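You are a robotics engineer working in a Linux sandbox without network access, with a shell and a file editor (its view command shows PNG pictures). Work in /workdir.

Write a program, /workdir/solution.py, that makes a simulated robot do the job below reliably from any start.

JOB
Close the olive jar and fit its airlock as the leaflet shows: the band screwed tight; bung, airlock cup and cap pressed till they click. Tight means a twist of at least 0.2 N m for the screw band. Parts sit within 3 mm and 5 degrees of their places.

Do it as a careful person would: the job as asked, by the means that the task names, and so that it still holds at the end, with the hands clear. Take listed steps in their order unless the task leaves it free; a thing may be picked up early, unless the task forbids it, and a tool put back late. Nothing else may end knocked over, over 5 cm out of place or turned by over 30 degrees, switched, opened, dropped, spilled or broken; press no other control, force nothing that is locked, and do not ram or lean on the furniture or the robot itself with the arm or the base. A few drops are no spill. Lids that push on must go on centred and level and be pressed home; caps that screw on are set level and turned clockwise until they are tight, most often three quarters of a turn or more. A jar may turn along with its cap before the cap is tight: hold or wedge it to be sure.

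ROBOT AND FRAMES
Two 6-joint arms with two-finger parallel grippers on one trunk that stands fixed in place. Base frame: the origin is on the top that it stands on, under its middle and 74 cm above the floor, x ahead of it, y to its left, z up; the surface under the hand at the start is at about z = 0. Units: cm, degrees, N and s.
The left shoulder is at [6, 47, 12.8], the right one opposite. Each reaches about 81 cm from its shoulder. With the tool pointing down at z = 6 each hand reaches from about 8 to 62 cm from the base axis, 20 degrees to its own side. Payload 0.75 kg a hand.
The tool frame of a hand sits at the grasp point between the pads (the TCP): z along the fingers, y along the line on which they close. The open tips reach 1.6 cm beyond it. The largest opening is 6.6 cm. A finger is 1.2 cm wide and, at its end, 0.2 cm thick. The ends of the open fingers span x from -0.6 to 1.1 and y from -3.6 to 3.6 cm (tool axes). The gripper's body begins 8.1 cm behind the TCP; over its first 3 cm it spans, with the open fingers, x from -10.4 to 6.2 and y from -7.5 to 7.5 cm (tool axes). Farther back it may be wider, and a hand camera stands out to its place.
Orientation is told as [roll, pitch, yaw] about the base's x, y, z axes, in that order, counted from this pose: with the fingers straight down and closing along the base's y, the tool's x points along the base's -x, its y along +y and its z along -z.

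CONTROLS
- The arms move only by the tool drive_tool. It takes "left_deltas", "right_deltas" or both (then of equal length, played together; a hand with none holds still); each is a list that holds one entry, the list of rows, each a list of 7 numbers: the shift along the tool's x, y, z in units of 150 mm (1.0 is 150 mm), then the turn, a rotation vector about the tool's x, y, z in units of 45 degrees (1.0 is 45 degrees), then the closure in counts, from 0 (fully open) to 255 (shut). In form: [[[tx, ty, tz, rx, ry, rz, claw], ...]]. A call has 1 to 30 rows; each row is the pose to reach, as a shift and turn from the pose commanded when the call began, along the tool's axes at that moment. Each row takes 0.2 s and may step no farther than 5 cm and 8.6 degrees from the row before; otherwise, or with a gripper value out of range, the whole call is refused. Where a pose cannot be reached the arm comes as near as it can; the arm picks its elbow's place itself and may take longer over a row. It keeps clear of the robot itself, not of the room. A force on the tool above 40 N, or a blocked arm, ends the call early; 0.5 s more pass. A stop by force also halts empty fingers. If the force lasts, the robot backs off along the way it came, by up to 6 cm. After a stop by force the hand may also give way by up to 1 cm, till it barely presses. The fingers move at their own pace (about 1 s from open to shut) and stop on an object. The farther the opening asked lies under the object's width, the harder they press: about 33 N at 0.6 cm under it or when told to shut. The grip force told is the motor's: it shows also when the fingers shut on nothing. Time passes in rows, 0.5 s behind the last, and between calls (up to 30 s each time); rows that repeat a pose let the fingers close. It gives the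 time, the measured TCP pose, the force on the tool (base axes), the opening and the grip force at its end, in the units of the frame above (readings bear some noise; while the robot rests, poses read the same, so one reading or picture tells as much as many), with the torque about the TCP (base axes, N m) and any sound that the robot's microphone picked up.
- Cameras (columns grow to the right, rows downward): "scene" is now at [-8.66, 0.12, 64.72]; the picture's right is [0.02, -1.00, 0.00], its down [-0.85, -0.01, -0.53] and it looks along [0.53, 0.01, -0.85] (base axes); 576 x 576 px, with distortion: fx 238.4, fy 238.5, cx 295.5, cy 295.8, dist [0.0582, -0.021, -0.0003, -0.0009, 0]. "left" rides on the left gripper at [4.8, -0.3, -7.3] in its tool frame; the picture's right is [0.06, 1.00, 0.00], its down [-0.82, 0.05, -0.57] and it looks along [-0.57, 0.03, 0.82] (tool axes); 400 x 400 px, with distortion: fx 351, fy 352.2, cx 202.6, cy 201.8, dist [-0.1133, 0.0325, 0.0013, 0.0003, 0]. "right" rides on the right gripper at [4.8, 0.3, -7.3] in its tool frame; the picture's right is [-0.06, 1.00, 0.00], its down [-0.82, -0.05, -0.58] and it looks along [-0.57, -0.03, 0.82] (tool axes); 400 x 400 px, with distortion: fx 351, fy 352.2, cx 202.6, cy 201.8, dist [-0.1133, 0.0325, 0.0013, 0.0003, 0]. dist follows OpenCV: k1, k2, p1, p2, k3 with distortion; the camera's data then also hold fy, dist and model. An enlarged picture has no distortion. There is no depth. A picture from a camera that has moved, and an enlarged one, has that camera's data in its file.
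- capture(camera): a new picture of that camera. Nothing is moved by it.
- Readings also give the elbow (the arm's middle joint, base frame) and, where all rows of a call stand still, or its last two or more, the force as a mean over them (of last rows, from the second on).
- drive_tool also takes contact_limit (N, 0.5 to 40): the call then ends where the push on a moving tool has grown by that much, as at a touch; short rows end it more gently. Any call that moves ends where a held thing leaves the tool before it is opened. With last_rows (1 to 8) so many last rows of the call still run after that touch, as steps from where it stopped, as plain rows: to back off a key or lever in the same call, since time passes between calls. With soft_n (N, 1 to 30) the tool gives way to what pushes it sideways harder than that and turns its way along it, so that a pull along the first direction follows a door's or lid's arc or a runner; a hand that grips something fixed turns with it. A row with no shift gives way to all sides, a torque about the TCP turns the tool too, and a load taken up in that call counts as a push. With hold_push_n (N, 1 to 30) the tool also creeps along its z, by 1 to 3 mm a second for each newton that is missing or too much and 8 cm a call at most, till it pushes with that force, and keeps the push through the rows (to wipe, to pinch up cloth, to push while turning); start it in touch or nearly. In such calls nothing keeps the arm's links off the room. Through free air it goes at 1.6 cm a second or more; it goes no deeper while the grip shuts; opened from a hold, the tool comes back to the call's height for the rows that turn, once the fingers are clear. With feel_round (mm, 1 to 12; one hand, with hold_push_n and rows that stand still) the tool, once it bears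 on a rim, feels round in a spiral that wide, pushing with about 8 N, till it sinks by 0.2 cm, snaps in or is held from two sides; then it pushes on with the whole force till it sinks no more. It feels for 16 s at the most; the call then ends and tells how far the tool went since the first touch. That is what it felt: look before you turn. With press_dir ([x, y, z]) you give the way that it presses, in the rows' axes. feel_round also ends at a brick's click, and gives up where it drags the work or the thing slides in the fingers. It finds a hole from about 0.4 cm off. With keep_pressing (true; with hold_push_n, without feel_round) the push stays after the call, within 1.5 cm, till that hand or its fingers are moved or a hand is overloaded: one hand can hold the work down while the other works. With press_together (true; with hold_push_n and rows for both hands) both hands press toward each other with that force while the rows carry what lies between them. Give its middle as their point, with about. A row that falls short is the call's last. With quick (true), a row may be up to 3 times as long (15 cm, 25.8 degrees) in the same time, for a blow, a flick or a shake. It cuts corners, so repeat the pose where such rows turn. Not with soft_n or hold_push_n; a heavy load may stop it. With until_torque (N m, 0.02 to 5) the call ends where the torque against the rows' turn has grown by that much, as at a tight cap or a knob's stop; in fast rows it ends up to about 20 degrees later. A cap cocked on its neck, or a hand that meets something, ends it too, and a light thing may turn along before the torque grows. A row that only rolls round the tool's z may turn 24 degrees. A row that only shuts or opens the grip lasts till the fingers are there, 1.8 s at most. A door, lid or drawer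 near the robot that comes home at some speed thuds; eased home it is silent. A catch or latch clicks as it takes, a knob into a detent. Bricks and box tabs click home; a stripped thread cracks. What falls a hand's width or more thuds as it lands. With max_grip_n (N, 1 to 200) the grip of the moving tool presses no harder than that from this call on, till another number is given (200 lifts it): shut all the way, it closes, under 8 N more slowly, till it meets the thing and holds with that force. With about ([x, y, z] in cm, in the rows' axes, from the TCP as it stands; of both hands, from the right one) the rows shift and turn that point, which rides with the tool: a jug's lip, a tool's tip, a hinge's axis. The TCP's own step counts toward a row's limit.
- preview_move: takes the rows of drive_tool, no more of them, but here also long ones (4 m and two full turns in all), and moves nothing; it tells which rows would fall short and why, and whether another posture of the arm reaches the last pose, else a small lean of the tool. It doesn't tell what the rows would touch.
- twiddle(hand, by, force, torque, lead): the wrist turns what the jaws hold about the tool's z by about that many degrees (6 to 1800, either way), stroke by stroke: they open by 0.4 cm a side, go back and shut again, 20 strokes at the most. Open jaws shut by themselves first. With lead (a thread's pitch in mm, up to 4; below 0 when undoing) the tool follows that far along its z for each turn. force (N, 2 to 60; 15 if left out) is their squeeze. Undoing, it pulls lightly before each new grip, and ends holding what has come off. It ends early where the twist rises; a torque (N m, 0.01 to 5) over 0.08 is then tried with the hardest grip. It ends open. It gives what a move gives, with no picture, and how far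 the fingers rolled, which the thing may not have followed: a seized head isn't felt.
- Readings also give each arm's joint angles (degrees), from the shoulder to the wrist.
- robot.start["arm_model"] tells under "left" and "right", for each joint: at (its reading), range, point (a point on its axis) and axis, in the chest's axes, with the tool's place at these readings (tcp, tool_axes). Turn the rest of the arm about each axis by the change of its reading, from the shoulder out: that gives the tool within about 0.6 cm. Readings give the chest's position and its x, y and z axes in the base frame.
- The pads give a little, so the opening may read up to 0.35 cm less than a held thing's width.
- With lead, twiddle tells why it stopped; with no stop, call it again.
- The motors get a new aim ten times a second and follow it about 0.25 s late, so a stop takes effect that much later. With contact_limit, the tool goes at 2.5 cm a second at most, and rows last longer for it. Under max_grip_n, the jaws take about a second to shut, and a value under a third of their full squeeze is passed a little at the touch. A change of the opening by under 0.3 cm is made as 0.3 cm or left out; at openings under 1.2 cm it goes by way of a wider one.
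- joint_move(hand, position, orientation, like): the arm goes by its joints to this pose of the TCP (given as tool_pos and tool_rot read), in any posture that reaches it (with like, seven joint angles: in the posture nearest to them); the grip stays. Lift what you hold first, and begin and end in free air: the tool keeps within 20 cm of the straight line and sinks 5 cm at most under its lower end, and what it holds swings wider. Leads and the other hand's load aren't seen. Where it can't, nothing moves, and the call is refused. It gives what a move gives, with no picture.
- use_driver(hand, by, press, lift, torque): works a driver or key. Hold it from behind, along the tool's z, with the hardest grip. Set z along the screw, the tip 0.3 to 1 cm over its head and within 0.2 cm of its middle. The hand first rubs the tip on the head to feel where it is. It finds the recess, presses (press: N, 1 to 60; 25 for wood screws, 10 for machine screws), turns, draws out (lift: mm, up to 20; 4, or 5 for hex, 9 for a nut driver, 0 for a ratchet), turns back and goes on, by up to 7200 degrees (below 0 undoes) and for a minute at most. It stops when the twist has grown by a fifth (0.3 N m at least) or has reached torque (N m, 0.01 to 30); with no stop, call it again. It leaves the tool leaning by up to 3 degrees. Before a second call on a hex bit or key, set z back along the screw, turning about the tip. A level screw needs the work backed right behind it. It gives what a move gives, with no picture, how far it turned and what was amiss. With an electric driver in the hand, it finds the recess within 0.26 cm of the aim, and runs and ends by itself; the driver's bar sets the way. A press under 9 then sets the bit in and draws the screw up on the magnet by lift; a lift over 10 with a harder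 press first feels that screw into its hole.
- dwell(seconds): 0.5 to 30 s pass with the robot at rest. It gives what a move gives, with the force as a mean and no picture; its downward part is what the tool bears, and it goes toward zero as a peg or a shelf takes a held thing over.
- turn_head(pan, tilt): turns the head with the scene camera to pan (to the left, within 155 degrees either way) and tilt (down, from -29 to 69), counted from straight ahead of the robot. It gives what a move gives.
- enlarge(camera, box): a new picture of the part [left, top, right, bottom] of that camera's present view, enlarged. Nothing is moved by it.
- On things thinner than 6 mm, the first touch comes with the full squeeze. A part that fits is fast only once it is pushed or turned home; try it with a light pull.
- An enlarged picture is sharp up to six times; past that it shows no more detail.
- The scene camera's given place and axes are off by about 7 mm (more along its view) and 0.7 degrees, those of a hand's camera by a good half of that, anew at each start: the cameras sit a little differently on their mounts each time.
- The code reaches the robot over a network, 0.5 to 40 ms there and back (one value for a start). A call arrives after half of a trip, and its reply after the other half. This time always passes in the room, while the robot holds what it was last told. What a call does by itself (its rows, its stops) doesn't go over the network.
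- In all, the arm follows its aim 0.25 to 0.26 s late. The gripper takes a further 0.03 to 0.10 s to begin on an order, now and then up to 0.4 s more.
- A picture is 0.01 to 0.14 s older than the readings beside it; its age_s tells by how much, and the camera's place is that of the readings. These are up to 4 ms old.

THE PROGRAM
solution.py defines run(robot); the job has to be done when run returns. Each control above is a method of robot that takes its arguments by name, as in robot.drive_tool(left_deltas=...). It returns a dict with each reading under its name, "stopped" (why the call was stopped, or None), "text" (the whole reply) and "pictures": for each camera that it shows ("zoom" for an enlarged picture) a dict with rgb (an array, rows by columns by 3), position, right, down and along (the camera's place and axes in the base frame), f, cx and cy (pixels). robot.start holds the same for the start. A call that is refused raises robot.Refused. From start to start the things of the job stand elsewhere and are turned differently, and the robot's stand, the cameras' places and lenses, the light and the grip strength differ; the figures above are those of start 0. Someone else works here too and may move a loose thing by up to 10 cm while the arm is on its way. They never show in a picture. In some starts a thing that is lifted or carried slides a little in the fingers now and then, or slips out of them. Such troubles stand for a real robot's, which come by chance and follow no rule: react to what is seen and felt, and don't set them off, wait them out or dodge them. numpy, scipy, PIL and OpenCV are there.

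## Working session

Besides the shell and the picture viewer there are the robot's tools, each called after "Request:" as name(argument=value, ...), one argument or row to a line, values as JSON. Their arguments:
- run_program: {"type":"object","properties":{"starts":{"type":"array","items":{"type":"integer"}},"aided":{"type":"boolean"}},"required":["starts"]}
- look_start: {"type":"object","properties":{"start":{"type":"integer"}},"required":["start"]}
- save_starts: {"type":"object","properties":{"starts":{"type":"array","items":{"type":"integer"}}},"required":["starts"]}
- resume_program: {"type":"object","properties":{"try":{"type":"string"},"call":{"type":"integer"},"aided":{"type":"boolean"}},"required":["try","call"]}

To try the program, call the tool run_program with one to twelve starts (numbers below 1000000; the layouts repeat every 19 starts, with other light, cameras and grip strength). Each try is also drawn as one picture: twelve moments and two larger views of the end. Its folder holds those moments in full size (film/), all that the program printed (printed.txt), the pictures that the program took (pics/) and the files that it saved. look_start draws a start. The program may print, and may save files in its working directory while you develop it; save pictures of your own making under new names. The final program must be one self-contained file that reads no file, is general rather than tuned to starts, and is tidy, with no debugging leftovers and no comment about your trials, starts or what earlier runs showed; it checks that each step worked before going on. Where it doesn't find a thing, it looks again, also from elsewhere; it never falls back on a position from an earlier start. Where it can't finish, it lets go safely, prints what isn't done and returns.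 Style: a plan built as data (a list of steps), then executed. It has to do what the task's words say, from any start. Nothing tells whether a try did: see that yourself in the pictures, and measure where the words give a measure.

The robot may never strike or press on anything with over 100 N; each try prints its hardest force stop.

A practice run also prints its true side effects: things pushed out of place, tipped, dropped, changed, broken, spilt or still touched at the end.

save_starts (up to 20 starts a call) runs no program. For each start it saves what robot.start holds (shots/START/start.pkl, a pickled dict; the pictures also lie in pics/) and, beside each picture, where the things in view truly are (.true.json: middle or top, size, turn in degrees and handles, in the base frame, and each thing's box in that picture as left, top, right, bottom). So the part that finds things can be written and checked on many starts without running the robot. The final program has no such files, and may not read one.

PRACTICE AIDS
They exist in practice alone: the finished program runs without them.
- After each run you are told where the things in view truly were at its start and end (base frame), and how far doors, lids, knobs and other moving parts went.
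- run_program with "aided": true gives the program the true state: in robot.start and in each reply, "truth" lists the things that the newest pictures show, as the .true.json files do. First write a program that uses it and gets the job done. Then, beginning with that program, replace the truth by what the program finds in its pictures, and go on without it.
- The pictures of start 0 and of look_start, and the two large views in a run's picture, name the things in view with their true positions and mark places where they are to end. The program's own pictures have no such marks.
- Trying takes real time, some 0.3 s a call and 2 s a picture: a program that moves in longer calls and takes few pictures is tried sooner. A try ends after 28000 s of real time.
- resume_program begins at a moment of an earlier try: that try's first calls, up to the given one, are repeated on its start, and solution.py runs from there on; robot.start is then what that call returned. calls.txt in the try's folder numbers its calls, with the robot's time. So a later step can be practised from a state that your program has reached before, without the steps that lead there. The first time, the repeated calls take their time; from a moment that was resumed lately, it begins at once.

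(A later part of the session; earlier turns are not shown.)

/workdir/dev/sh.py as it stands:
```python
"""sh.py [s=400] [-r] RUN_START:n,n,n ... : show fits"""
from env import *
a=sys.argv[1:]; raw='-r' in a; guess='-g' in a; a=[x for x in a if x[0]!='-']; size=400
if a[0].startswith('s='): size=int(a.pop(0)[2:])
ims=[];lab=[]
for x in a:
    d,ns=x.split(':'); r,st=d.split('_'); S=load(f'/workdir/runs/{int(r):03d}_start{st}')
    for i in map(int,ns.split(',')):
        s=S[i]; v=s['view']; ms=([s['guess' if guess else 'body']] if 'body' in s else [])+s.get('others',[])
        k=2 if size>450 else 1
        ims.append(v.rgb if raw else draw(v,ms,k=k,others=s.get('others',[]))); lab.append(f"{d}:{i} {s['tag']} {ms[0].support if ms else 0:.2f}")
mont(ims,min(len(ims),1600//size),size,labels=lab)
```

```bash
cd /workdir/runs; grep -v 'fit#' 024_start0/log.txt | cut -c1-210 | head -210
```

```text
[0 0] clear_up
[3 6]    TRUE JAR [35.8, -1.9, 8.3, -153.0, 0]
[6 6] SURVEY jar[35.17 -1.69]s0:0.93 cap[ 25.46 -31.27]s0:0.98 bung[ 25.08 -24.68]s0:0.98 float[20.75  1.77]s0:0.98 lid[27.75 13.72]s0:0.97 seal[14.29 33.99]s0:0.95 band[35.36 23.15]s0:0.94 weight[13.04 -5.28]s
[8 6] put weight
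[8 6] take right weight
[18 46] approach right weight
[20 50]    TRUE weight [ 0.6 -3.4 25.3] tilt 7
[20 50] align right weight
[23 55]    TRUE weight [ 0.1 -0.2 19.5] tilt 1
[25 58]    TRUE weight [ 0.   0.  18.6] tilt 0
[26 62] bear 4.03 0.0 went [-0.04  0.13 -4.15] F [4.3, 5.7, 11.9]
[27 62]    TRUE weight [-0.1  0.  14.5] tilt 1
[27 62] GAUGE weight held [ 0.04  0.11 -0.07] slant 0.8 sup 0.88 w 1.65
[30 66] in_place weight
[30 66] come_over weight
[32 68]    TRUE weight [-0.1  0.  14.4] tilt 0
[32 68] GAUGE weight free [-0.    0.14 -0.07] slant 0.6 sup 0.96 w 2.26
[32 68] put seal
[32 68] take left seal
[42 89] approach left seal
[44 96]    TRUE seal [-6.2  0.6 25.6] tilt 2
[44 96] align left seal
[47 102]    TRUE seal [ 0.1  0.2 18.7] tilt 0
[49 104]    TRUE seal [ 0.1  0.  17.4] tilt 1
[50 107] bear 1.24 6.0 went [ 0.03 -0.01 -0.84] F [6.5, -8.0, 16.0]
[51 107]    TRUE seal [ 0.1 -0.1 16.7] tilt 4
[51 107] GAUGE seal held [ 0.11 -0.09  0.36] slant 2.6 sup 0.98 w 0.64
[54 111] in_place seal
[54 111] come_over seal
[56 113]    TRUE seal [ 0.1  0.  16.6] tilt 4
[56 113] GAUGE seal free [0.11 0.04 0.51] slant 2.9 sup 0.98 w 1.44
[56 113] press seal
[56 113] come_over seal
[58 116] GAUGE seal free [0.09 0.   0.47] slant 2.9 sup 0.98 w 1.44
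[62 123] bear 1.40 12.0 went [-0.08 -0.05 -1.31] F [10.0, -15.5, 22.7]
[66 127]    TRUE seal [ 0.1  0.  16.4] tilt 3
[66 127] GAUGE seal free [0.12 0.12 0.32] slant 1.9 sup 0.98 w 4.24
[70 135] bear 2.06 16.0 went [ 0.    0.02 -1.81] F [4.5, -6.0, 19.7]
[74 140]    TRUE seal [ 0.1  0.  16.4] tilt 1
[74 140] GAUGE seal free [0.08 0.13 0.28] slant 0.5 sup 0.97 w 4.24
[79 150] bear 1.78 20.0 went [-0.03  0.04 -1.48] F [10.3, -15.1, 27.3]
[83 155]    TRUE seal [ 0.   0.  16.3] tilt 1
[83 155] GAUGE seal free [0.05 0.18 0.26] slant 0.6 sup 0.99 w 4.24
[88 164] bear 1.64 20.0 went [-0.03  0.03 -1.31] F [5.1, -5.7, 24.4]
[92 169]    TRUE seal [ 0.   0.1 16.3] tilt 1
[92 169] GAUGE seal free [0.08 0.19 0.26] slant 0.6 sup 0.98 w 4.24
[92 169] TROUBLE the seal does not go home
[92 169] clear_up
[100 177] SURVEY jar[35.  -1.7]s0:0.93 bung[ 25.08 -24.68]s0:0.99 float[20.75  1.77]s0:0.98 cap[ 25.46 -31.27]s0:0.98 lid[27.75 13.73]s0:0.96 band[35.35 23.15]s0:0.94 cup[ 18.3  -13.57]s90:0.79 fix 142
[100 177] press seal
[100 177] come_over seal
[106 206] GAUGE seal free [-0.01 -0.01  0.03] slant 0.4 sup 0.97 w 2.26
[106 206] put lid
[106 206] take left lid
[117 225] approach left lid
[119 229]    TRUE lid [-4.6  1.  25.8] tilt 4
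[119 229] align left lid
[122 234]    TRUE lid [ 0.1  0.3 19.7] tilt 1
[125 239]    TRUE lid [ 0.   0.1 18.4] tilt 0
[126 241] bear 1.12 4.0 went [-0.05 -0.02 -1.17] F [-4.1, 7.6, 0.7]
[127 241]    TRUE seal [ 0.   0.1 16.3] tilt 0; lid [ 0.   0.1 17.2] tilt 0
[127 241] GAUGE lid held [-0.04 -0.   -0.07] slant 0.4 sup 0.63 w 2.43
[130 248] in_place lid
[130 248] come_over lid
[132 250]    TRUE weight [-0.1  0.  14.4] tilt 0
[132 250] GAUGE lid free [-0.02  0.01 -0.07] slant 0.2 sup 0.88 w 3.42
[132 250] press lid
[132 250] come_over lid
[134 253] GAUGE lid free [-0.04  0.02 -0.07] slant 0.2 sup 0.88 w 3.42
[134 253] put band
[134 253] take left band
[145 273] approach left band
[147 278]    TRUE band [ 0.5 -1.3 25.6] tilt 10 yaw -91.0
[147 278] align left band
[150 283]    TRUE band [ 0.   0.  19.2] tilt 1 yaw -90.0
[153 292]    TRUE band [-0.1  0.2 18. ] tilt 1 yaw -90.0
[154 295] bear 1.23 0.0 went [-0.03 -0.07 -0.44] F [2.6, -2.6, 14.9]
[155 295]    TRUE weight [ 0.   0.  14.4] tilt 0; band [-0.1  0.1 17.6] tilt 0 yaw -90.0
[155 295] GAUGE band held [-0.08 -0.04  1.46] slant 0.9 sup 0.89 w 5.7
[157 298] align left band
[160 302]    TRUE band [ 0.   0.1 19.2] tilt 0 yaw -90.0
[165 312]    TRUE band [ 0.   0.1 18.1] tilt 0 yaw -90.0
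[166 314] bear 1.33 0.0 went [-0.06 -0.05 -1.29] F [2.2, -2.8, 12.2]
[167 314]    TRUE weight [-0.1  0.1 14.4] tilt 0; lid [ 0.   0.2 17.2] tilt 0; band [ 0.   0.  16.8] tilt 0 yaw -90.0
[167 314] GAUGE band held [ 0.04 -0.16  0.66] slant 0.3 sup 0.83 w 5.7
[170 318] in_place band
[170 318] come_over band
[172 320] GAUGE band free [ 0.03 -0.16  0.67] slant 0.6 sup 0.97 w 6.59
[172 320] screw band
[175 333]    TRUE seal [ 0.   0.1 16.3] tilt 0
[179 339] bear 2.20 0.0 went [ 0.07  0.09 -2.3 ] F [2.9, 4.2, 4.2]
[181 342] bear 0.00 10.0 went [-0.03  0.01 -0.04] F [1.6, 6.5, 14.2]
[182 349] STROKE q6 49.6 p [36.49 -2.21 17.98] F [2.1, -0.8, 13.9] [-1.79, -2.86, 2.03] M [-0.08, -0.02, 0.11] w 5.73 32.4
[190 363]    TRUE lid [ 0.   0.1 17.2] tilt 0; band [ 0.   0.  16.7] tilt 0 yaw -157.0
[191 366] bear 2.60 0.0 went [-0.06  0.1  -2.98] F [3.5, 4.7, 4.2]
[193 369] bear 0.00 10.0 went [-0.02  0.02 -0.04] F [-1.5, 1.2, 9.7]
[194 376] STROKE q6 50.0 p [36.36 -2.22 17.6 ] F [-3.5, -7.4, 5.7] [-4.48, -6.76, -0.1] M [-0.03, -0.06, 0.03] w 5.86 32.9
[202 390]    TRUE seal [ 0.   0.  16.3] tilt 0; band [ 0.   0.  16.7] tilt 0 yaw 153.0
[203 392] bear 2.44 0.0 went [-0.02  0.06 -2.69] F [3.0, 5.5, 4.0]
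[205 396] bear 0.00 10.0 went [-0.03  0.02 -0.02] F [-6.6, -5.5, 5.3]
[206 402] STROKE q6 49.3 p [36.36 -2.24 17.58] F [-1.4, -5.2, 7.0] [-1.29, -2.64, 2.28] M [-0.38, -0.08, 0.05] w 5.7 33.4
[214 416]    TRUE band [ 0.   0.  16.6] tilt 0 yaw 84.0
[215 418] bear 2.12 0.0 went [ 0.06  0.09 -2.08] F [2.5, 2.4, 3.8]
[217 421] bear 0.00 10.0 went [-0.03  0.02 -0.05] F [2.7, 7.4, 15.1]
[218 429] STROKE q6 50.2 p [36.44 -2.27 17.68] F [-0.2, -3.8, 9.5] [2.16, 2.42, 6.13] M [0.02, -0.04, 0.08] w 5.79 31.5
[225 441]    TRUE seal [ 0.1  0.  16.3] tilt 0; band [ 0.   0.  16.5] tilt 0 yaw 19.0; JAR [35.8, -1.9, 8.3, -154.0, 0]
[226 443] bear 1.75 0.0 went [-0.05  0.05 -1.94] F [3.9, 4.6, 4.2]
[228 446] bear 0.00 10.0 went [-0.02  0.03 -0.05] F [0.0, 3.9, 11.8]
[229 453] STROKE q6 49.3 p [36.41 -2.26 17.61] F [-3.4, -8.6, 5.2] [-1.89, -3.58, 1.03] M [0.02, -0.02, 0.07] w 5.89 33.0
[236 464]    TRUE weight [-0.1  0.  14.4] tilt 0; seal [ 0.1  0.1 16.3] tilt 0; band [ 0.   0.  16.4] tilt 0 yaw -48.0; JAR [35.8, -2.0, 8.3, -154.0, 0]
[237 467] bear 2.72 0.0 went [ 0.08  0.05 -3.19] F [4.0, 5.3, 3.6]
[239 470] bear 0.00 10.0 went [-0.02  0.01 -0.05] F [4.1, 9.0, 14.8]
[240 477] STROKE q6 50.2 p [36.35 -2.25 17.39] F [-4.8, -12.1, 4.6] [2.66, 2.78, 8.09] M [0.39, -0.01, 0.11] w 5.78 31.1
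[247 488]    TRUE band [ 0.   0.  16.4] tilt 0 yaw -114.0
[248 490] bear 1.98 0.0 went [ 0.    0.07 -2.16] F [3.7, 5.2, 4.5]
[250 494] bear 0.00 10.0 went [-0.04 -0.01 -0.03] F [5.0, 10.0, 17.4]
[251 501] STROKE q6 49.6 p [36.39 -2.28 17.54] F [7.3, 6.4, 18.5] [-1.63, -2.5, 2.47] M [-0.58, 0.22, 0.09] w 5.71 32.5
[258 512]    TRUE band [ 0.   0.  16.3] tilt 0 yaw 173.0
[259 515] bear 2.47 0.0 went [-0.03  0.07 -2.8 ] F [3.6, 3.7, 4.0]
[261 518] bear 0.00 10.0 went [-0.01 -0.01 -0.03] F [0.6, 2.6, 13.5]
[262 525] STOP stopped in row 30 (right hand): the torque grew by the amount asked; the commanded pose is now the measured one
[262 525] STROKE q6 45.0 p [36.5  -2.25 17.02] F [6.1, 11.1, 10.8] [-4.39, -6.52, 1.55] M [-0.62, 0.06, -0.21] w 5.73 28.6
[269 536]    TRUE lid [ 0.   0.1 17.2] tilt 0; band [ 0.   0.  16.2] tilt 0 yaw 85.0
[270 539] bear 2.43 0.0 went [ 0.    0.07 -2.65] F [3.4, 3.8, 3.6]
[272 541] bear 0.00 10.0 went [-0.02  0.03 -0.05] F [0.5, 3.7, 15.0]
[273 543] STOP stopped in row 3 (right hand): the torque grew by the amount asked; the commanded pose is now the measured one
[273 543] STROKE q6 -44.4 p [35.8  -1.86 17.36] F [8.2, 10.9, 10.8] [-1.48, -2.81, 4.2] M [-0.58, 0.51, -0.23] w 5.73 30.1
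[276 546] put bung
[276 546] take right bung
[278 552]    TRUE band [ 0.   0.  16.2] tilt 0 yaw 84.0
[286 562] approach right bung
[288 569]    TRUE bung [ 1.7 -3.3 27. ] tilt 6
[288 569] align right bung
[291 575]    TRUE bung [-0.1  0.2 21.4] tilt 14
[295 582]    TRUE bung [ 0.  -0.1 19.8] tilt 12
[299 590]    TRUE bung [-0.1 -0.1 20. ] tilt 3
[301 592]    TRUE bung [-0.1  0.  20.1] tilt 1
[302 595] bear 1.40 0.0 went [ 0.13  0.16 -1.07] F [3.6, 4.9, 6.7]
[303 595]    TRUE weight [-0.1  0.  14.4] tilt 0; bung [ 0.   0.2 19.3] tilt 9
[303 595] GAUGE bung held [-0.12  0.03  0.95] slant 2.9 sup 0.80 w 2.56
[305 598] align right bung
[308 602]    TRUE seal [ 0.1  0.  16.3] tilt 0; bung [ 0.1  0.1 21.2] tilt 6
[311 608]    TRUE bung [-0.1  0.2 20.1] tilt 2
[313 611]    TRUE bung [-0.2  0.  20.1] tilt 2
[314 613] bear 1.38 0.0 went [ 0.18  0.18 -1.06] F [3.0, 4.6, 7.4]
[315 613]    TRUE seal [ 0.1  0.1 16.3] tilt 0; lid [ 0.   0.1 17.2] tilt 0; bung [ 0.   0.2 19.4] tilt 13
[315 613] GAUGE bung held [0.08 0.18 0.82] slant 4.6 sup 0.68 w 2.56
[317 620] TROUBLE the bung does not go into its place
[317 620] clear_up
[319 622] set_down right bung
[322 630] STOP stopped in row 8 (right hand): the force on the tool changed by as much as was asked; the commanded pose now lies on the row's line, as far along as the tool got
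[327 635]    TRUE band [ 0.   0.  16.2] tilt 0 yaw 84.0
[329 635] SURVEY jar[35.65 -1.77]s0:0.93 bung[ 43.31 -25.13]s0:0.99 cap[ 25.46 -31.27]s0:0.98 float[20.75  1.77]s0:0.98 cup[ 18.28 -13.62]s90:0.84 fix 142
[329 635] put bung
[329 635] take right bung
[339 666] approach right bung
[341 674]    TRUE bung [ 1.2 -3.4 27.3] tilt 7
[341 674] align right bung
[344 679]    TRUE bung [-0.2  0.1 21.5] tilt 3
[345 682] TEXT right hand out of reach, approached as far as the arm can: row 2 (row 2: the arm is stretched; short by 0.7 cm and 3.0 degrees)
[346 683] TEXT right hand out of reach, approached as far as the arm can: row 1 (row 1: the arm is stretched; short by 0.9 cm and 3.0 degrees)
[347 684] TEXT right hand out of reach, approached as far as the arm can: row 1 (row 1: the arm is stretched; short by 0.7 cm and 3.0 degrees)
[348 685] TEXT right hand out of reach, approached as far as the arm can: row 1 (row 1: the arm is stretched; short by 0.8 cm and 2.0 degrees)
[349 685] TEXT right hand out of reach, approached as far as the arm can: row 1 (row 1: the arm is stretched; short by 1.5 cm and 2.0 degrees)
[350 686] TEXT right hand out of reach, approached as far as the arm can: row 1 (row 1: the arm is stretched; short by 1.3 cm and 1.0 degrees)
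[351 686]    TRUE bung [-0.6 -1.  23.4] tilt 9
[352 688] TEXT right hand out of reach, approached as far as the arm can: row 1 (row 1: the arm is stretched; short by 0.4 cm and 2.0 degrees)
[353 688] TEXT right hand out of reach, approached as far as the arm can: row 1 (row 1: the arm is stretched; short by 0.5 cm and 2.0 degrees)
[354 689] TEXT right hand out of reach, approached as far as the arm can: row 1 (row 1: the arm is stretched; short by 0.4 cm and 1.0 degrees)
[355 690] TEXT right hand out of reach, approached as far as the arm can: row 1 (row 1: the arm is stretched; short by 0.4 cm and 1.0 degrees)
[356 691] TEXT right hand out of reach, approached as far as the arm can: row 1 (row 1: the arm is stretched; short by 0.3 cm and 1.0 degrees)
[357 691] TEXT right hand out of reach, approached as far as the arm can: row 1 (row 1: the arm is stretched; short by 0.4 cm and 1.0 degrees)
[358 691]    TRUE bung [-0.5 -1.3 23.3] tilt 11
[364 703]    TRUE weight [-0.1  0.  14.4] tilt 0; bung [-0.1  0.  20. ] tilt 13
[367 708]    TRUE bung [ 0.   0.1 20. ] tilt 9
[368 710] bear 1.32 0.0 went [ 0.15  0.2  -1.15] F [7.9, 8.8, 11.3]
[369 710]    TRUE bung [ 0.2  0.2 19.4] tilt 17
[369 710] GAUGE bung held [-0.16 -0.05  1.01] slant 17.4 sup 0.94 w 2.56
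[371 714] TROUBLE the bung does not go into its place
[371 714] clear_up
[373 716] TEXT right hand out of reach, approached as far as the arm can: row 2 (row 2: the arm is stretched; short by 0.5 cm and 0.0 degrees)
[373 716] set_down right bung
[376 725] STOP stopped in row 7 (right hand): the force on the tool changed by as much as was asked; the commanded pose now lies on the row's line, as far along as the tool got
[383 730] SURVEY jar[35.57 -1.77]s0:0.88 cap[ 25.46 -31.26]s0:0.98 bung[ 43.94 -24.7 ]s0:0.98 float[20.75  1.77]s0:0.98 cup[ 18.29 -13.59]s90:0.86 fix 142
[383 730] put bung
[383 730] take right bung
[395 764] approach right bung
[397 772]    TRUE bung [ 1.5 -3.2 27.4] tilt 6
[397 772] align right bung
[400 777]    TRUE bung [-0.2  0.1 21.7] tilt 2
[404 788]    TRUE bung [-0.2  0.1 20.2] tilt 2
[408 795]    TRUE lid [ 0.   0.1 17.2] tilt 0; bung [-0.1  0.1 20.1] tilt 2
[409 798] bear 1.34 0.0 went [ 0.08  0.12 -0.77] F [4.2, 5.3, 14.4]
[410 798]    TRUE bung [-0.1  0.2 19.6] tilt 2
[410 798] GAUGE bung held [-0.07  0.14  1.24] slant 1.0 sup 0.98 w 2.56
[412 800] align right bung
[414 802]    TRUE band [ 0.   0.  16.2] tilt 0 yaw 84.0; bung [-0.1  0.2 21.4] tilt 2
[416 806]    TRUE bung [-0.1  0.1 20. ] tilt 2
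[421 815] bear 1.32 0.0 went [ 0.03  0.09 -0.73] F [2.6, 3.5, 14.3]
[422 815]    TRUE weight [-0.1  0.  14.4] tilt 0; bung [-0.1  0.1 19.6] tilt 3
[422 815] GAUGE bung held [-0.04  0.13  1.19] slant 3.0 sup 0.96 w 2.54
[424 818] TROUBLE the bung does not go into its place
[424 818] clear_up
[426 820] set_down right bung
[429 828] STOP stopped in row 8 (right hand): the force on the tool changed by as much as was asked; the commanded pose now lies on the row's line, as far along as the tool got
[436 834] SURVEY jar[35.5  -1.73]s0:0.87 float[20.75  1.77]s0:0.99 bung[ 43.75 -25.06]s0:0.98 cap[ 25.46 -31.27]s0:0.98 cup[ 18.3  -13.56]s90:0.80 fix 142
[436 834] put bung
[436 834] take right bung
[446 865] approach right bung
[448 873]    TRUE bung [ 1.5 -3.2 27.1] tilt 6
```

```bash
cd /workdir/runs; awk -F'[][ ]' '$2>=276 && $2<=317' 024_start0/log.txt | cut -c1-200; awk -F'[][ ]' '$2>=446' 024_start0/log.txt | grep -v 'fit#' | cut -c1-200
```

```text
[276 546] put bung
[276 546] take right bung
[278 552]    TRUE band [ 0.   0.  16.2] tilt 0 yaw 84.0
[278 552]   fit#113 bung moved [1.22 0.24 0.33] turn [ 0.09 -0.53  0.  ] at [ 26.32 -24.44   0.33] sup 0.95 fill 0.88 
[280 554]   fit#114 bung moved [ 0.    0.13 -0.01] turn [-0.2 -0.2 -0. ] at [ 26.24 -24.34   0.28] sup 0.97 fill 0.86 
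[282 557]   fit#115 bung moved [-0.02 -0.02 -0.01] turn [ 0.02  0.   -0.  ] at [ 26.2  -24.34   0.28] sup 0.96 fill 0.86 
[286 562]   fit#116 bung moved [0.13 0.32 0.02] turn [ 7.76 -0.72 -0.12] at [ 25.95 -24.24   4.09] sup 0.75 fill 0.86 
[286 562]   fit#117 bung moved [0.14 0.34 0.01] turn [10.95 -0.53 -0.18] at [ 25.96 -24.16   4.08] sup 0.84 fill 0.86 
[286 562]   fit#118 bung moved [ 0.34  0.51 -0.17] turn [ 1.83 -4.39  0.58] at [ 25.95 -24.54   3.93] sup 0.62 fill 0.86 
[286 562]   fit#119 bung moved [ 0.06  0.22 -0.02] turn [-1.96  5.42  0.55] at [ 26.04 -24.22   4.06] sup 0.76 fill 0.85 
[286 562]   fit#120 bung moved [ 0.46  0.62 -0.09] turn [-1.   -1.66  1.01] at [ 25.73 -24.82   4.2 ] sup 0.28 fill 0.85 
[286 562]   fit#121 bung moved [-0.07  0.01  0.17] turn [ 1.16 -2.45 -0.49] at [ 26.37 -24.03   4.43] sup 0.64 fill 0.85 
[286 562]   fit#122 bung moved [0.22 0.39 0.77] turn [ 2.6  -1.36 -0.57] at [ 25.2  -25.29   5.31] sup 0.36 fill 0.80 
[286 562]   fit#123 bung moved [-0.06  0.04  0.09] turn [-2.32  0.73 -0.75] at [ 26.59 -23.74   4.55] sup 0.56 fill 0.87 
[286 562] approach right bung
[288 569]    TRUE bung [ 1.7 -3.3 27. ] tilt 6
[288 569]   fit#124 bung moved [ 0.   -0.04 -0.04] turn [0.7  2.3  0.66] at [37.96 -4.69 26.09] sup 0.85 fill 0.84 
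[288 569]   fit#125 band+lid moved [-0.01 -0.24  0.09] turn [-1.39 -0.67  0.  ] at [36.39 -2.35  0.66] sup 0.86 fill 0.99 rel [ 1.87 -2.96  0.01]
[288 569] align right bung
[291 575]    TRUE bung [-0.1  0.2 21.4] tilt 14
[291 575]   fit#126 bung moved [ 0.   -0.    0.05] turn [-0.88  0.68 -0.  ] at [36.19 -1.59 20.24] sup 0.85 fill 0.83 
[291 575]   fit#127 band+lid moved [ 0.17 -0.11 -0.63] turn [ 0.92  1.07 -0.  ] at [35.92 -1.49  0.14] sup 0.85 fill 0.97 rel [-0.1   0.23  0.01]
[295 582]    TRUE bung [ 0.  -0.1 19.8] tilt 12
[295 582]   fit#128 bung moved [-0.12 -0.12  0.19] turn [-9.86 -3.81  0.02] at [36.24 -2.22 18.87] sup 0.95 fill 0.85 
[295 582]   fit#129 band+lid moved [-0.1   0.02  0.14] turn [ 0.  0. -0.] at [36.25 -1.84  0.28] sup 0.90 fill 0.97 rel [-0.01 -0.38  0.  ]
[299 590]    TRUE bung [-0.1 -0.1 20. ] tilt 3
[299 590]   fit#130 bung moved [-0.02 -0.06  0.07] turn [-2.82  1.13 -0.01] at [36.14 -1.88 19.15] sup 0.99 fill 0.85 
[299 590]   fit#131 band+lid moved [-0.01  0.04  0.19] turn [0.01 0.02 0.  ] at [36.24 -1.79  0.48] sup 0.89 fill 0.98 rel [-0.11 -0.08  0.  ]
[301 592]    TRUE bung [-0.1  0.  20.1] tilt 1
[301 592]   fit#132 bung moved [-0.06 -0.07  0.02] turn [0.28 0.52 0.  ] at [36.09 -1.8  19.34] sup 0.99 fill 0.86 
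[301 592]   fit#133 band+lid moved [-0.01  0.    0.07] turn [0.02 0.02 0.  ] at [36.23 -1.79  0.54] sup 0.86 fill 0.98 rel [-0.15  0.    0.  ]
[302 595] bear 1.40 0.0 went [ 0.13  0.16 -1.07] F [3.6, 4.9, 6.7]
[303 595]    TRUE weight [-0.1  0.  14.4] tilt 0; bung [ 0.   0.2 19.3] tilt 9
[303 595]   fit#134 bung moved [-0.07 -0.11  0.27] turn [-2.46  1.54  0.04] at [36.12 -1.8  18.54] sup 0.80 fill 0.85 rel [ 0.8   0.6  -0.02]
[303 595]   fit#135 band+lid moved [ 0.   -0.03 -0.05] turn [ 0.14  0.18 -0.  ] at [36.19 -1.78  0.49] sup 0.90 fill 0.97 rel [-0.13  0.03  0.  ]
[303 595] GAUGE bung held [-0.12  0.03  0.95] slant 2.9 sup 0.80 w 2.56
[305 598] align right bung
[308 602]    TRUE seal [ 0.1  0.  16.3] tilt 0; bung [ 0.1  0.1 21.2] tilt 6
[308 602]   fit#136 bung moved [ 0.07  0.09 -0.05] turn [-4.24  3.15 -0.01] at [36.19 -1.85 20.43] sup 1.00 fill 0.88 
[308 602]   fit#137 band+lid moved [-0.03 -0.02  0.01] turn [-0.74 -1.26  0.  ] at [36.57 -2.03  0.56] sup 0.76 fill 0.98 rel [ 0.06 -0.07  0.01]
[311 608]    TRUE bung [-0.1  0.2 20.1] tilt 2
[311 608]   fit#138 bung moved [ 0.01 -0.03  0.01] turn [-0.08  0.01  0.  ] at [36.1  -1.73 19.3 ] sup 0.99 fill 0.89 
[311 608]   fit#139 band+lid moved [ 0.03 -0.09  0.04] turn [ 0.01  0.05 -0.  ] at [36.1  -1.83  0.59] sup 0.79 fill 0.95 rel [-0.01  0.1   0.  ]
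[313 611]    TRUE bung [-0.2  0.  20.1] tilt 2
[313 611]   fit#140 bung moved [-0.02 -0.01 -0.01] turn [-0.04 -0.05 -0.  ] at [36.04 -1.85 19.37] sup 1.00 fill 0.89 
[313 611]   fit#141 band+lid moved [-0.01 -0.   -0.01] turn [ 0.01  0.04 -0.  ] at [36.09 -1.83  0.58] sup 0.79 fill 0.95 rel [-0.07 -0.02  0.  ]
[314 613] bear 1.38 0.0 went [ 0.18  0.18 -1.06] F [3.0, 4.6, 7.4]
[315 613]    TRUE seal [ 0.1  0.1 16.3] tilt 0; lid [ 0.   0.1 17.2] tilt 0; bung [ 0.   0.2 19.4] tilt 13
[315 613]   fit#142 bung moved [-0.02 -0.07  0.17] turn [ 1.89 -2.66 -0.01] at [36.29 -1.67 18.48] sup 0.68 fill 0.88 rel [-1.2  -0.95 -0.05]
[315 613]   fit#143 bung moved [-0.03 -0.07  0.17] turn [ 1.9  -2.84 -0.01] at [36.29 -1.67 18.49] sup 0.69 fill 0.88 rel [-1.25 -0.96 -0.05]
[315 613]   fit#144 bung moved [ 0.02 -0.01  0.33] turn [-0.51  0.09  0.04] at [36.08 -1.95 18.69] sup 0.71 fill 0.91 rel [ 2.16  3.45 -0.44]
[315 613]   fit#145 bung moved [-0.13 -0.2   0.2 ] turn [ 0.16 -2.   -0.38] at [36.36 -1.56 18.56] sup 0.59 fill 0.86 rel [-3.32 -3.85 -0.63]
[315 613]   fit#146 bung moved [ 0.21  0.29 -0.2 ] turn [ 3.44 -1.88 -0.17] at [36.13 -1.84 18.24] sup 0.57 fill 0.90 rel [ 3.64  5.25 -1.2 ]
[315 613]   fit#147 bung moved [ 0.02 -0.44  0.21] turn [-3.17  3.95  0.75] at [36.56 -1.59 18.63] sup 0.53 fill 0.82 rel [-3.81 -6.14 -1.32]
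[315 613]   fit#148 bung moved [0.08 0.19 0.22] turn [-5.46  2.72  0.65] at [35.74 -2.36 18.99] sup 0.59 fill 0.90 rel [ 7.4  11.53 -5.43]
[315 613]   fit#149 bung moved [-0.01 -0.07 -0.01] turn [-1.16 -1.23 -1.45] at [36.83 -0.93 18.64] sup 0.51 fill 0.84 rel [ -7.85 -10.26  -4.36]
[315 613]   fit#150 band+lid moved [ 0.09 -0.01 -0.02] turn [ 0.86  1.05 -0.  ] at [35.89 -1.6   0.57] sup 0.94 fill 0.96 rel [0.07 0.19 0.01]
[315 613] GAUGE bung held [0.08 0.18 0.82] slant 4.6 sup 0.68 w 2.56
[317 620] TROUBLE the bung does not go into its place
[317 620] clear_up
[446 865] approach right bung
[448 873]    TRUE bung [ 1.5 -3.2 27.1] tilt 6
[448 873] align right bung
[451 881]    TRUE bung [-0.2  0.1 21.5] tilt 7
[453 887]    TRUE bung [-0.1 -0.1 20.4] tilt 5
[456 893]    TRUE bung [-0.1  0.1 20. ] tilt 0
[457 895] bear 1.30 0.0 went [ 0.05  0.16 -1.03] F [1.9, 3.7, 5.4]
[458 895]    TRUE bung [ 0.   0.2 19.2] tilt 8
[458 895] GAUGE bung held [-0.06  0.18  0.68] slant 2.6 sup 0.97 w 2.54
[461 899] in_place bung
[461 899] come_over bung
[463 901]    TRUE bung [ 0.   0.1 18.5] tilt 0
[463 901] GAUGE bung free [-0.08  0.1   0.11] slant 0.5 sup 0.94 w 3.55
[463 901] press bung
[463 901] come_over bung
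[467 908]    TRUE lid [ 0.   0.1 17.2] tilt 0
[468 911] bear 1.85 8.0 went [-0.11  0.03 -1.67] F [2.4, 6.4, 19.8]
[475 921] TEXT heard: snap
[475 921] bear 1.94 12.0 went [-0.03  0.11 -1.79] F [-1.6, 0.6, 12.5]
[478 926] put cup
[478 926] take right cup
[480 933]    TRUE bung [ 0.   0.1 18.4] tilt 0
[484 937]    TRUE band [ 0.   0.  16.2] tilt 0 yaw 84.0
[488 943] approach right cup
[490 949]    TRUE cup [-1.4 -9.6 26.2] tilt 2
[490 949] align right cup
[493 956]    TRUE cup [-1.  -1.4 23.7] tilt 1
[495 959]    TRUE cup [ 0.   0.1 23.7] tilt 0
[496 962] bear 2.16 0.0 went [ 0.03  0.14 -1.7 ] F [1.3, 0.0, 5.5]
[497 962]    TRUE weight [-0.1  0.  14.4] tilt 0; cup [ 0.1  0.3 22. ] tilt 6
[497 962] GAUGE cup held [-0.12 -0.13  0.64] slant 6.7 sup 0.88 w 3.47
[500 968] in_place cup
[500 968] come_over cup
[502 971]    TRUE cup [-0.1  0.1 21.5] tilt 0
[506 976] GAUGE cup free [ 0.08  0.01 -0.  ] slant 0.6 sup 0.93 w 4.98
[506 976] press cup
[506 976] come_over cup
[511 985] bear 1.98 8.0 went [-0.03 -0.02 -1.7 ] F [0.0, 1.7, 18.6]
[517 992]    TRUE cup [-0.1  0.  21.5] tilt 0
[518 995] bear 1.87 12.0 went [ 0.13 -0.35 -1.75] F [4.0, 5.7, 22.8]
[527 1011] TEXT heard: snap
[527 1011] bear 1.63 16.0 went [-0.12 -0.16 -1.4 ] F [5.6, 10.6, 26.2]
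[530 1016] put float
[530 1016] take right float
[532 1020]    TRUE cup [ 0.   0.1 21.4] tilt 0
[540 1031] approach right float
[542 1036]    TRUE float [ 0.5 -5.5 32.8] tilt 3
[542 1036] align right float
[545 1041]    TRUE float [ 0.   0.1 28.1] tilt 1
[549 1048]    TRUE float [-0.1  0.  27.2] tilt 0
[554 1058]    TRUE lid [ 0.   0.1 17.2] tilt 0; float [ 0.   0.  27.1] tilt 1
[555 1061] bear 2.93 0.0 went [ 0.09  0.18 -3.31] F [2.2, 3.7, 3.6]
[556 1061]    TRUE float [ 0.   0.1 23.8] tilt 3; bung [ 0.   0.1 18.4] tilt 0
[556 1061] GAUGE float held [-0.02 -0.11  1.73] slant 2.3 sup 1.00 w 2.14
[559 1065] in_place float
[559 1065] come_over float
[561 1067]    TRUE float [ 0.   0.1 22.1] tilt 0; band [ 0.   0.  16.2] tilt 0 yaw 84.0
[561 1067] GAUGE float free [-0.01  0.02  0.06] slant 0.3 sup 0.89 w 2.54
[561 1067] put cap
[561 1067] take right cap
[565 1076]    TRUE weight [-0.1  0.  14.4] tilt 0
[571 1084] approach right cap
[573 1088]    TRUE cap [ 0.7 -4.6 33.1] tilt 5
[573 1088] align right cap
[576 1093]    TRUE cap [ 0.   0.1 26.9] tilt 0
[580 1101]    TRUE cup [-0.1  0.1 21.4] tilt 0; cap [ 0.   0.1 25.5] tilt 1
[581 1103] bear 1.04 3.0 went [ 0.01  0.03 -1.11] F [-0.1, -1.2, 5.6]
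[582 1103]    TRUE cup [ 0.   0.  21.4] tilt 0; cap [ 0.   0.  24.7] tilt 0
[582 1103] GAUGE cap held [-0.02 -0.08  0.29] slant 0.3 sup 0.98 w 4.13
[585 1107] in_place cap
[585 1107] come_over cap
[587 1109]    TRUE cup [ 0.   0.1 21.4] tilt 0
[587 1109] GAUGE cap free [-0.04 -0.09  0.26] slant 0.2 sup 0.95 w 5.1
[587 1109] press cap
[587 1109] come_over cap
[592 1118]    TRUE lid [ 0.   0.1 17.2] tilt 0
[593 1120] TEXT heard: snap
[593 1120] bear 1.43 8.0 went [-0.05  0.07 -1.22] F [5.6, 8.4, 20.5]
```

```bash
cd /workdir/runs; grep -n 'Part("bung"' -A1 ../src_023/*.py; for s in 6 10 12 14; do echo == $s; awk '/put bung/{f=1} /put cup/{f=0} f' 024_start$s/log.txt | grep -E 'TRUE.*(bung|lid)|GAUGE|bear|TROUBLE|take|snap' | cut -c1-150 | head -75; done
```

```text
../src_023/g_plan.py:43:    Part("bung", 17.1, 18.3, ("lid", "band"), 1.9, 2.8, (1.7, 2.8), 6.0, push=6.0, proud=1.0, tips=1.7),
../src_023/g_plan.py-44-    Part("cup", 17.9, 19.7, ("band", "bung"), 2.45, 3.6, (2.6, 3.6), 15.0, push=4.0, proud=1.2, release=1.5, tips=3.15,
== 6
[201 379] take left bung
[211 400]    TRUE bung [-4.   0.5 28.1] tilt 2
[214 408]    TRUE bung [-0.3  0.6 21.2] tilt 3
[220 423]    TRUE bung [-0.2  0.2 20.3] tilt 2
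[223 429]    TRUE weight [-0.1  0.1 14.4] tilt 0; bung [-0.1  0.1 20.1] tilt 1
[224 431] bear 1.37 0.0 went [ 0.06 -0.19 -1.09] F [3.3, -8.1, 10.0]
[225 431]    TRUE seal [ 0.   0.  16.3] tilt 0; bung [ 0.  -0.1 19.3] tilt 14
[225 431] GAUGE bung held [-0.14  0.22  0.99] slant 14.8 sup 0.97 w 2.74
[229 438]    TRUE lid [-0.1  0.1 17.2] tilt 0; bung [ 0.   0.  21.8] tilt 1
[234 447]    TRUE bung [-0.2  0.2 20.1] tilt 2
[239 457]    TRUE bung [-0.1  0.  19.9] tilt 2
[240 460] bear 1.24 0.0 went [ 0.04  0.01 -0.86] F [0.4, 1.2, 6.1]
[241 460]    TRUE bung [-0.1  0.1 19.5] tilt 12
[241 460] GAUGE bung held [ 0.02 -0.09  1.07] slant 8.1 sup 0.84 w 2.66
[243 463] TROUBLE the bung does not go into its place
[255 479] take left bung
[267 518]    TRUE bung [-3.8  0.6 28.1] tilt 1
[270 527]    TRUE bung [-0.3  0.6 21.1] tilt 3
[272 530]    TRUE bung [-0.1  0.2 20.2] tilt 1
[275 535]    TRUE bung [-0.1  0.  20. ] tilt 1
[276 538] bear 1.33 0.0 went [ 0.12 -0.12 -1.16] F [4.0, -5.0, 10.6]
[277 538]    TRUE weight [-0.1  0.1 14.4] tilt 0; bung [-0.1  0.  19.6] tilt 5
[277 538] GAUGE bung held [-0.17  0.03  1.15] slant 5.3 sup 0.98 w 2.59
[279 540] TROUBLE the bung does not go into its place
[291 556] take left bung
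[301 591]    TRUE bung [-3.7  0.5 27.9] tilt 1
[304 599]    TRUE bung [-0.4  0.7 21.3] tilt 13
[308 609]    TRUE lid [-0.1  0.1 17.2] tilt 0; bung [-0.2  0.3 20.3] tilt 13
[310 612]    TRUE bung [ 0.   0.2 20.1] tilt 0
[312 615]    TRUE bung [-0.1  0.  20.1] tilt 1
[313 618] bear 1.44 0.0 went [ 0.1  -0.16 -1.06] F [3.0, -4.0, 13.3]
[314 618]    TRUE bung [-0.1  0.  19.6] tilt 4
[314 618] GAUGE bung held [-0.14  0.03  1.18] slant 4.0 sup 0.98 w 2.56
[316 621] TROUBLE the bung does not go into its place
[328 637] take left bung
[340 675]    TRUE bung [-3.7  0.5 28.2] tilt 1
[343 684]    TRUE bung [-0.2  0.7 21.2] tilt 3
[346 692]    TRUE bung [-0.2  0.2 20.2] tilt 1
[351 702]    TRUE bung [-0.1  0.1 20.1] tilt 0
[352 704] bear 1.37 0.0 went [ 0.13 -0.36 -1.05] F [4.8, -8.3, 10.2]
[353 704]    TRUE weight [-0.1  0.1 14.4] tilt 0; bung [ 0.  -0.2 19.3] tilt 17
[353 704] GAUGE bung held [-0.14  0.24  0.98] slant 17.4 sup 0.98 w 2.56
[358 713]    TRUE bung [ 0.   0.  21.3] tilt 1
[360 716]    TRUE bung [-0.1  0.1 20.1] tilt 2
[362 719]    TRUE lid [-0.1  0.1 17.2] tilt 0; bung [-0.1  0.1 19.9] tilt 2
[363 722] bear 1.31 0.0 went [ 0.04 -0.18 -0.66] F [1.2, -0.5, 12.0]
[364 722]    TRUE bung [-0.2  0.  19.6] tilt 0
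[364 722] GAUGE bung held [-0.13 -0.01  1.2 ] slant 0.5 sup 0.98 w 2.56
[366 725] TROUBLE the bung does not go into its place
[379 744] take left bung
[391 782]    TRUE bung [-3.8  0.4 27.9] tilt 2
[394 790]    TRUE bung [-0.3  0.6 21.1] tilt 3
[396 794]    TRUE band [ 0.   0.  16.2] tilt 0 yaw -154.0; bung [-0.1  0.2 20.1] tilt 1
[401 803]    TRUE bung [-0.1  0.1 20. ] tilt 1
[402 806] bear 1.37 0.0 went [ 0.16 -0.2  -1.17] F [3.5, -6.0, 8.2]
[403 806]    TRUE bung [ 0.  -0.1 19.4] tilt 20
[403 806] GAUGE bung held [-0.17  0.31  1.09] slant 20.0 sup 0.99 w 2.56
[405 810] TROUBLE the bung does not go into its place
[418 830] take left bung
[430 869]    TRUE bung [-3.9  0.3 27.9] tilt 2
[433 878]    TRUE bung [-0.3  0.7 21.3] tilt 5
[435 884]    TRUE bung [-0.1  0.1 20.1] tilt 1
[437 888]    TRUE bung [ 0.  0. 20.] tilt 0
[438 890] bear 1.35 0.0 went [-0.04  0.01 -1.37] F [1.3, -1.4, 3.8]
[439 890]    TRUE lid [-0.1  0.1 17.2] tilt 0; bung [-0.1  0.1 18.7] tilt 0
[439 890] GAUGE bung held [-0.03  0.08  0.23] slant 0.4 sup 0.98 w 2.66
[444 897]    TRUE bung [-0.1  0.1 18.5] tilt 0
[444 897] GAUGE bung free [-0.05  0.06  0.11] slant 0.2 sup 0.95 w 3.67
[453 913] TEXT heard: snap
[453 913] bear 1.71 8.0 went [-0.03  0.04 -1.47] F [0.4, -2.3, 19.7]
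== 10
[216 401] take right bung
[226 422]    TRUE bung [ 2.8 -3.  28.1] tilt 2
[229 427]    TRUE bung [ 0.  -0.5 21.2] tilt 2
[231 430]    TRUE bung [-0.1 -0.2 20.1] tilt 1
[235 437]    TRUE lid [ 0.  -0.1 17.2] tilt 0; bung [ 0.1 -0.1 20. ] tilt 0
[236 440] bear 1.30 0.0 went [-0.01  0.08 -1.19] F [0.1, 1.2, 5.3]
[237 440]    TRUE bung [ 0.  -0.1 18.8] tilt 0
[237 440] GAUGE bung held [ 0.03 -0.03  0.36] slant 0.2 sup 0.99 w 2.55
[242 446]    TRUE bung [ 0.  -0.1 18.5] tilt 0
[242 446] GAUGE bung free [ 0.01 -0.1   0.12] slant 0.3 sup 0.95 w 3.54
[247 455] bear 1.93 8.0 went [ 0.02 -0.07 -1.61] F [1.2, 5.1, 20.8]
[254 465] TEXT heard: snap
[254 465] bear 1.95 12.0 went [-0.05 -0.05 -1.71] F [3.4, 9.8, 25.0]
== 12
[579 1019] take left bung
[590 1045]    TRUE bung [ 1.7  4.1 28.5] tilt 10
[597 1051]    TRUE bung [ 0.3  2.2 25.9] tilt 12
[604 1061]    TRUE bung [-0.3  0.7 22.9] tilt 15
[607 1068]    TRUE bung [ 0.  -0.3 20.1] tilt 1
[611 1075]    TRUE bung [-0.1  0.  20.1] tilt 1
[612 1078] bear 1.44 0.0 went [-0.01 -0.08 -1.61] F [0.2, -5.3, 8.4]
[613 1078]    TRUE bung [-0.2 -0.1 18.5] tilt 1
[613 1078] GAUGE bung held [-0.14 -0.06  0.12] slant 0.7 sup 0.99 w 2.55
[618 1085]    TRUE bung [-0.1 -0.1 18.5] tilt 0
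[618 1085] GAUGE bung free [-0.15 -0.08  0.1 ] slant 0.3 sup 0.95 w 3.57
[625 1097] TEXT heard: snap
[625 1097] bear 1.86 8.0 went [-0.09  0.05 -1.71] F [1.6, 0.5, 8.9]
== 14
[614 1086] take right bung
[617 1096]    TRUE lid [ 0.   0.1 17.2] tilt 0; band [ 0.   0.  16.2] tilt 0 yaw -115.0
[627 1115]    TRUE bung [ 2.3 -3.5 27.3] tilt 7
[630 1124]    TRUE bung [-0.2  0.1 21.2] tilt 1
[634 1132]    TRUE bung [-0.1  0.2 20.2] tilt 1
[641 1146]    TRUE bung [ 0.   0.3 20.2] tilt 2
[642 1148] bear 1.49 0.0 went [ 0.08  0.19 -1.34] F [2.8, 10.7, 14.9]
[643 1148]    TRUE bung [ 0.   0.4 19.6] tilt 0
[643 1148] GAUGE bung held [0.02 0.28 1.13] slant 2.7 sup 0.81 w 2.55
[645 1151] TROUBLE the bung does not go into its place
[657 1168] take right bung
[667 1200]    TRUE bung [ 2.1 -2.7 27.3] tilt 9
[670 1205]    TRUE bung [-0.1  0.2 21.3] tilt 1
[675 1215]    TRUE bung [-0.1  0.1 20.2] tilt 0
[676 1218] bear 1.50 0.0 went [ 0.04  0.27 -1.11] F [3.9, 10.0, 12.6]
[677 1218]    TRUE weight [-0.1  0.2 14.4] tilt 0; bung [ 0.   0.3 19.5] tilt 9
[677 1218] GAUGE bung held [-0.09  0.08  1.14] slant 0.3 sup 0.87 w 2.58
[681 1223]    TRUE bung [ 0.   0.3 21.4] tilt 10
[683 1226]    TRUE bung [ 0.   0.2 19.6] tilt 6
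[684 1229] bear 0.89 0.0 went [-0.06  0.04 -0.65] F [1.3, 3.6, 3.6]
[685 1229]    TRUE lid [ 0.   0.1 17.2] tilt 0; bung [ 0.   0.3 19. ] tilt 6
[685 1229] GAUGE bung held [-0.06  0.07  0.56] slant 5.0 sup 1.00 w 2.55
[690 1236]    TRUE band [ 0.   0.  16.2] tilt 0 yaw -115.0; bung [ 0.   0.1 18.5] tilt 0
[690 1236] GAUGE bung free [-0.03  0.09  0.1 ] slant 1.3 sup 0.96 w 3.56
[696 1248] TEXT heard: snap | stops so far: 2, the hardest at 40 N
[696 1248] bear 1.76 8.0 went [-0.08  0.02 -1.67] F [3.0, 12.5, 19.6]
```

```bash
cd /workdir/dev; python3 sh.py s=400 24_0:117,126,128,132,134,142,144,150
```

```text
(no output)
```

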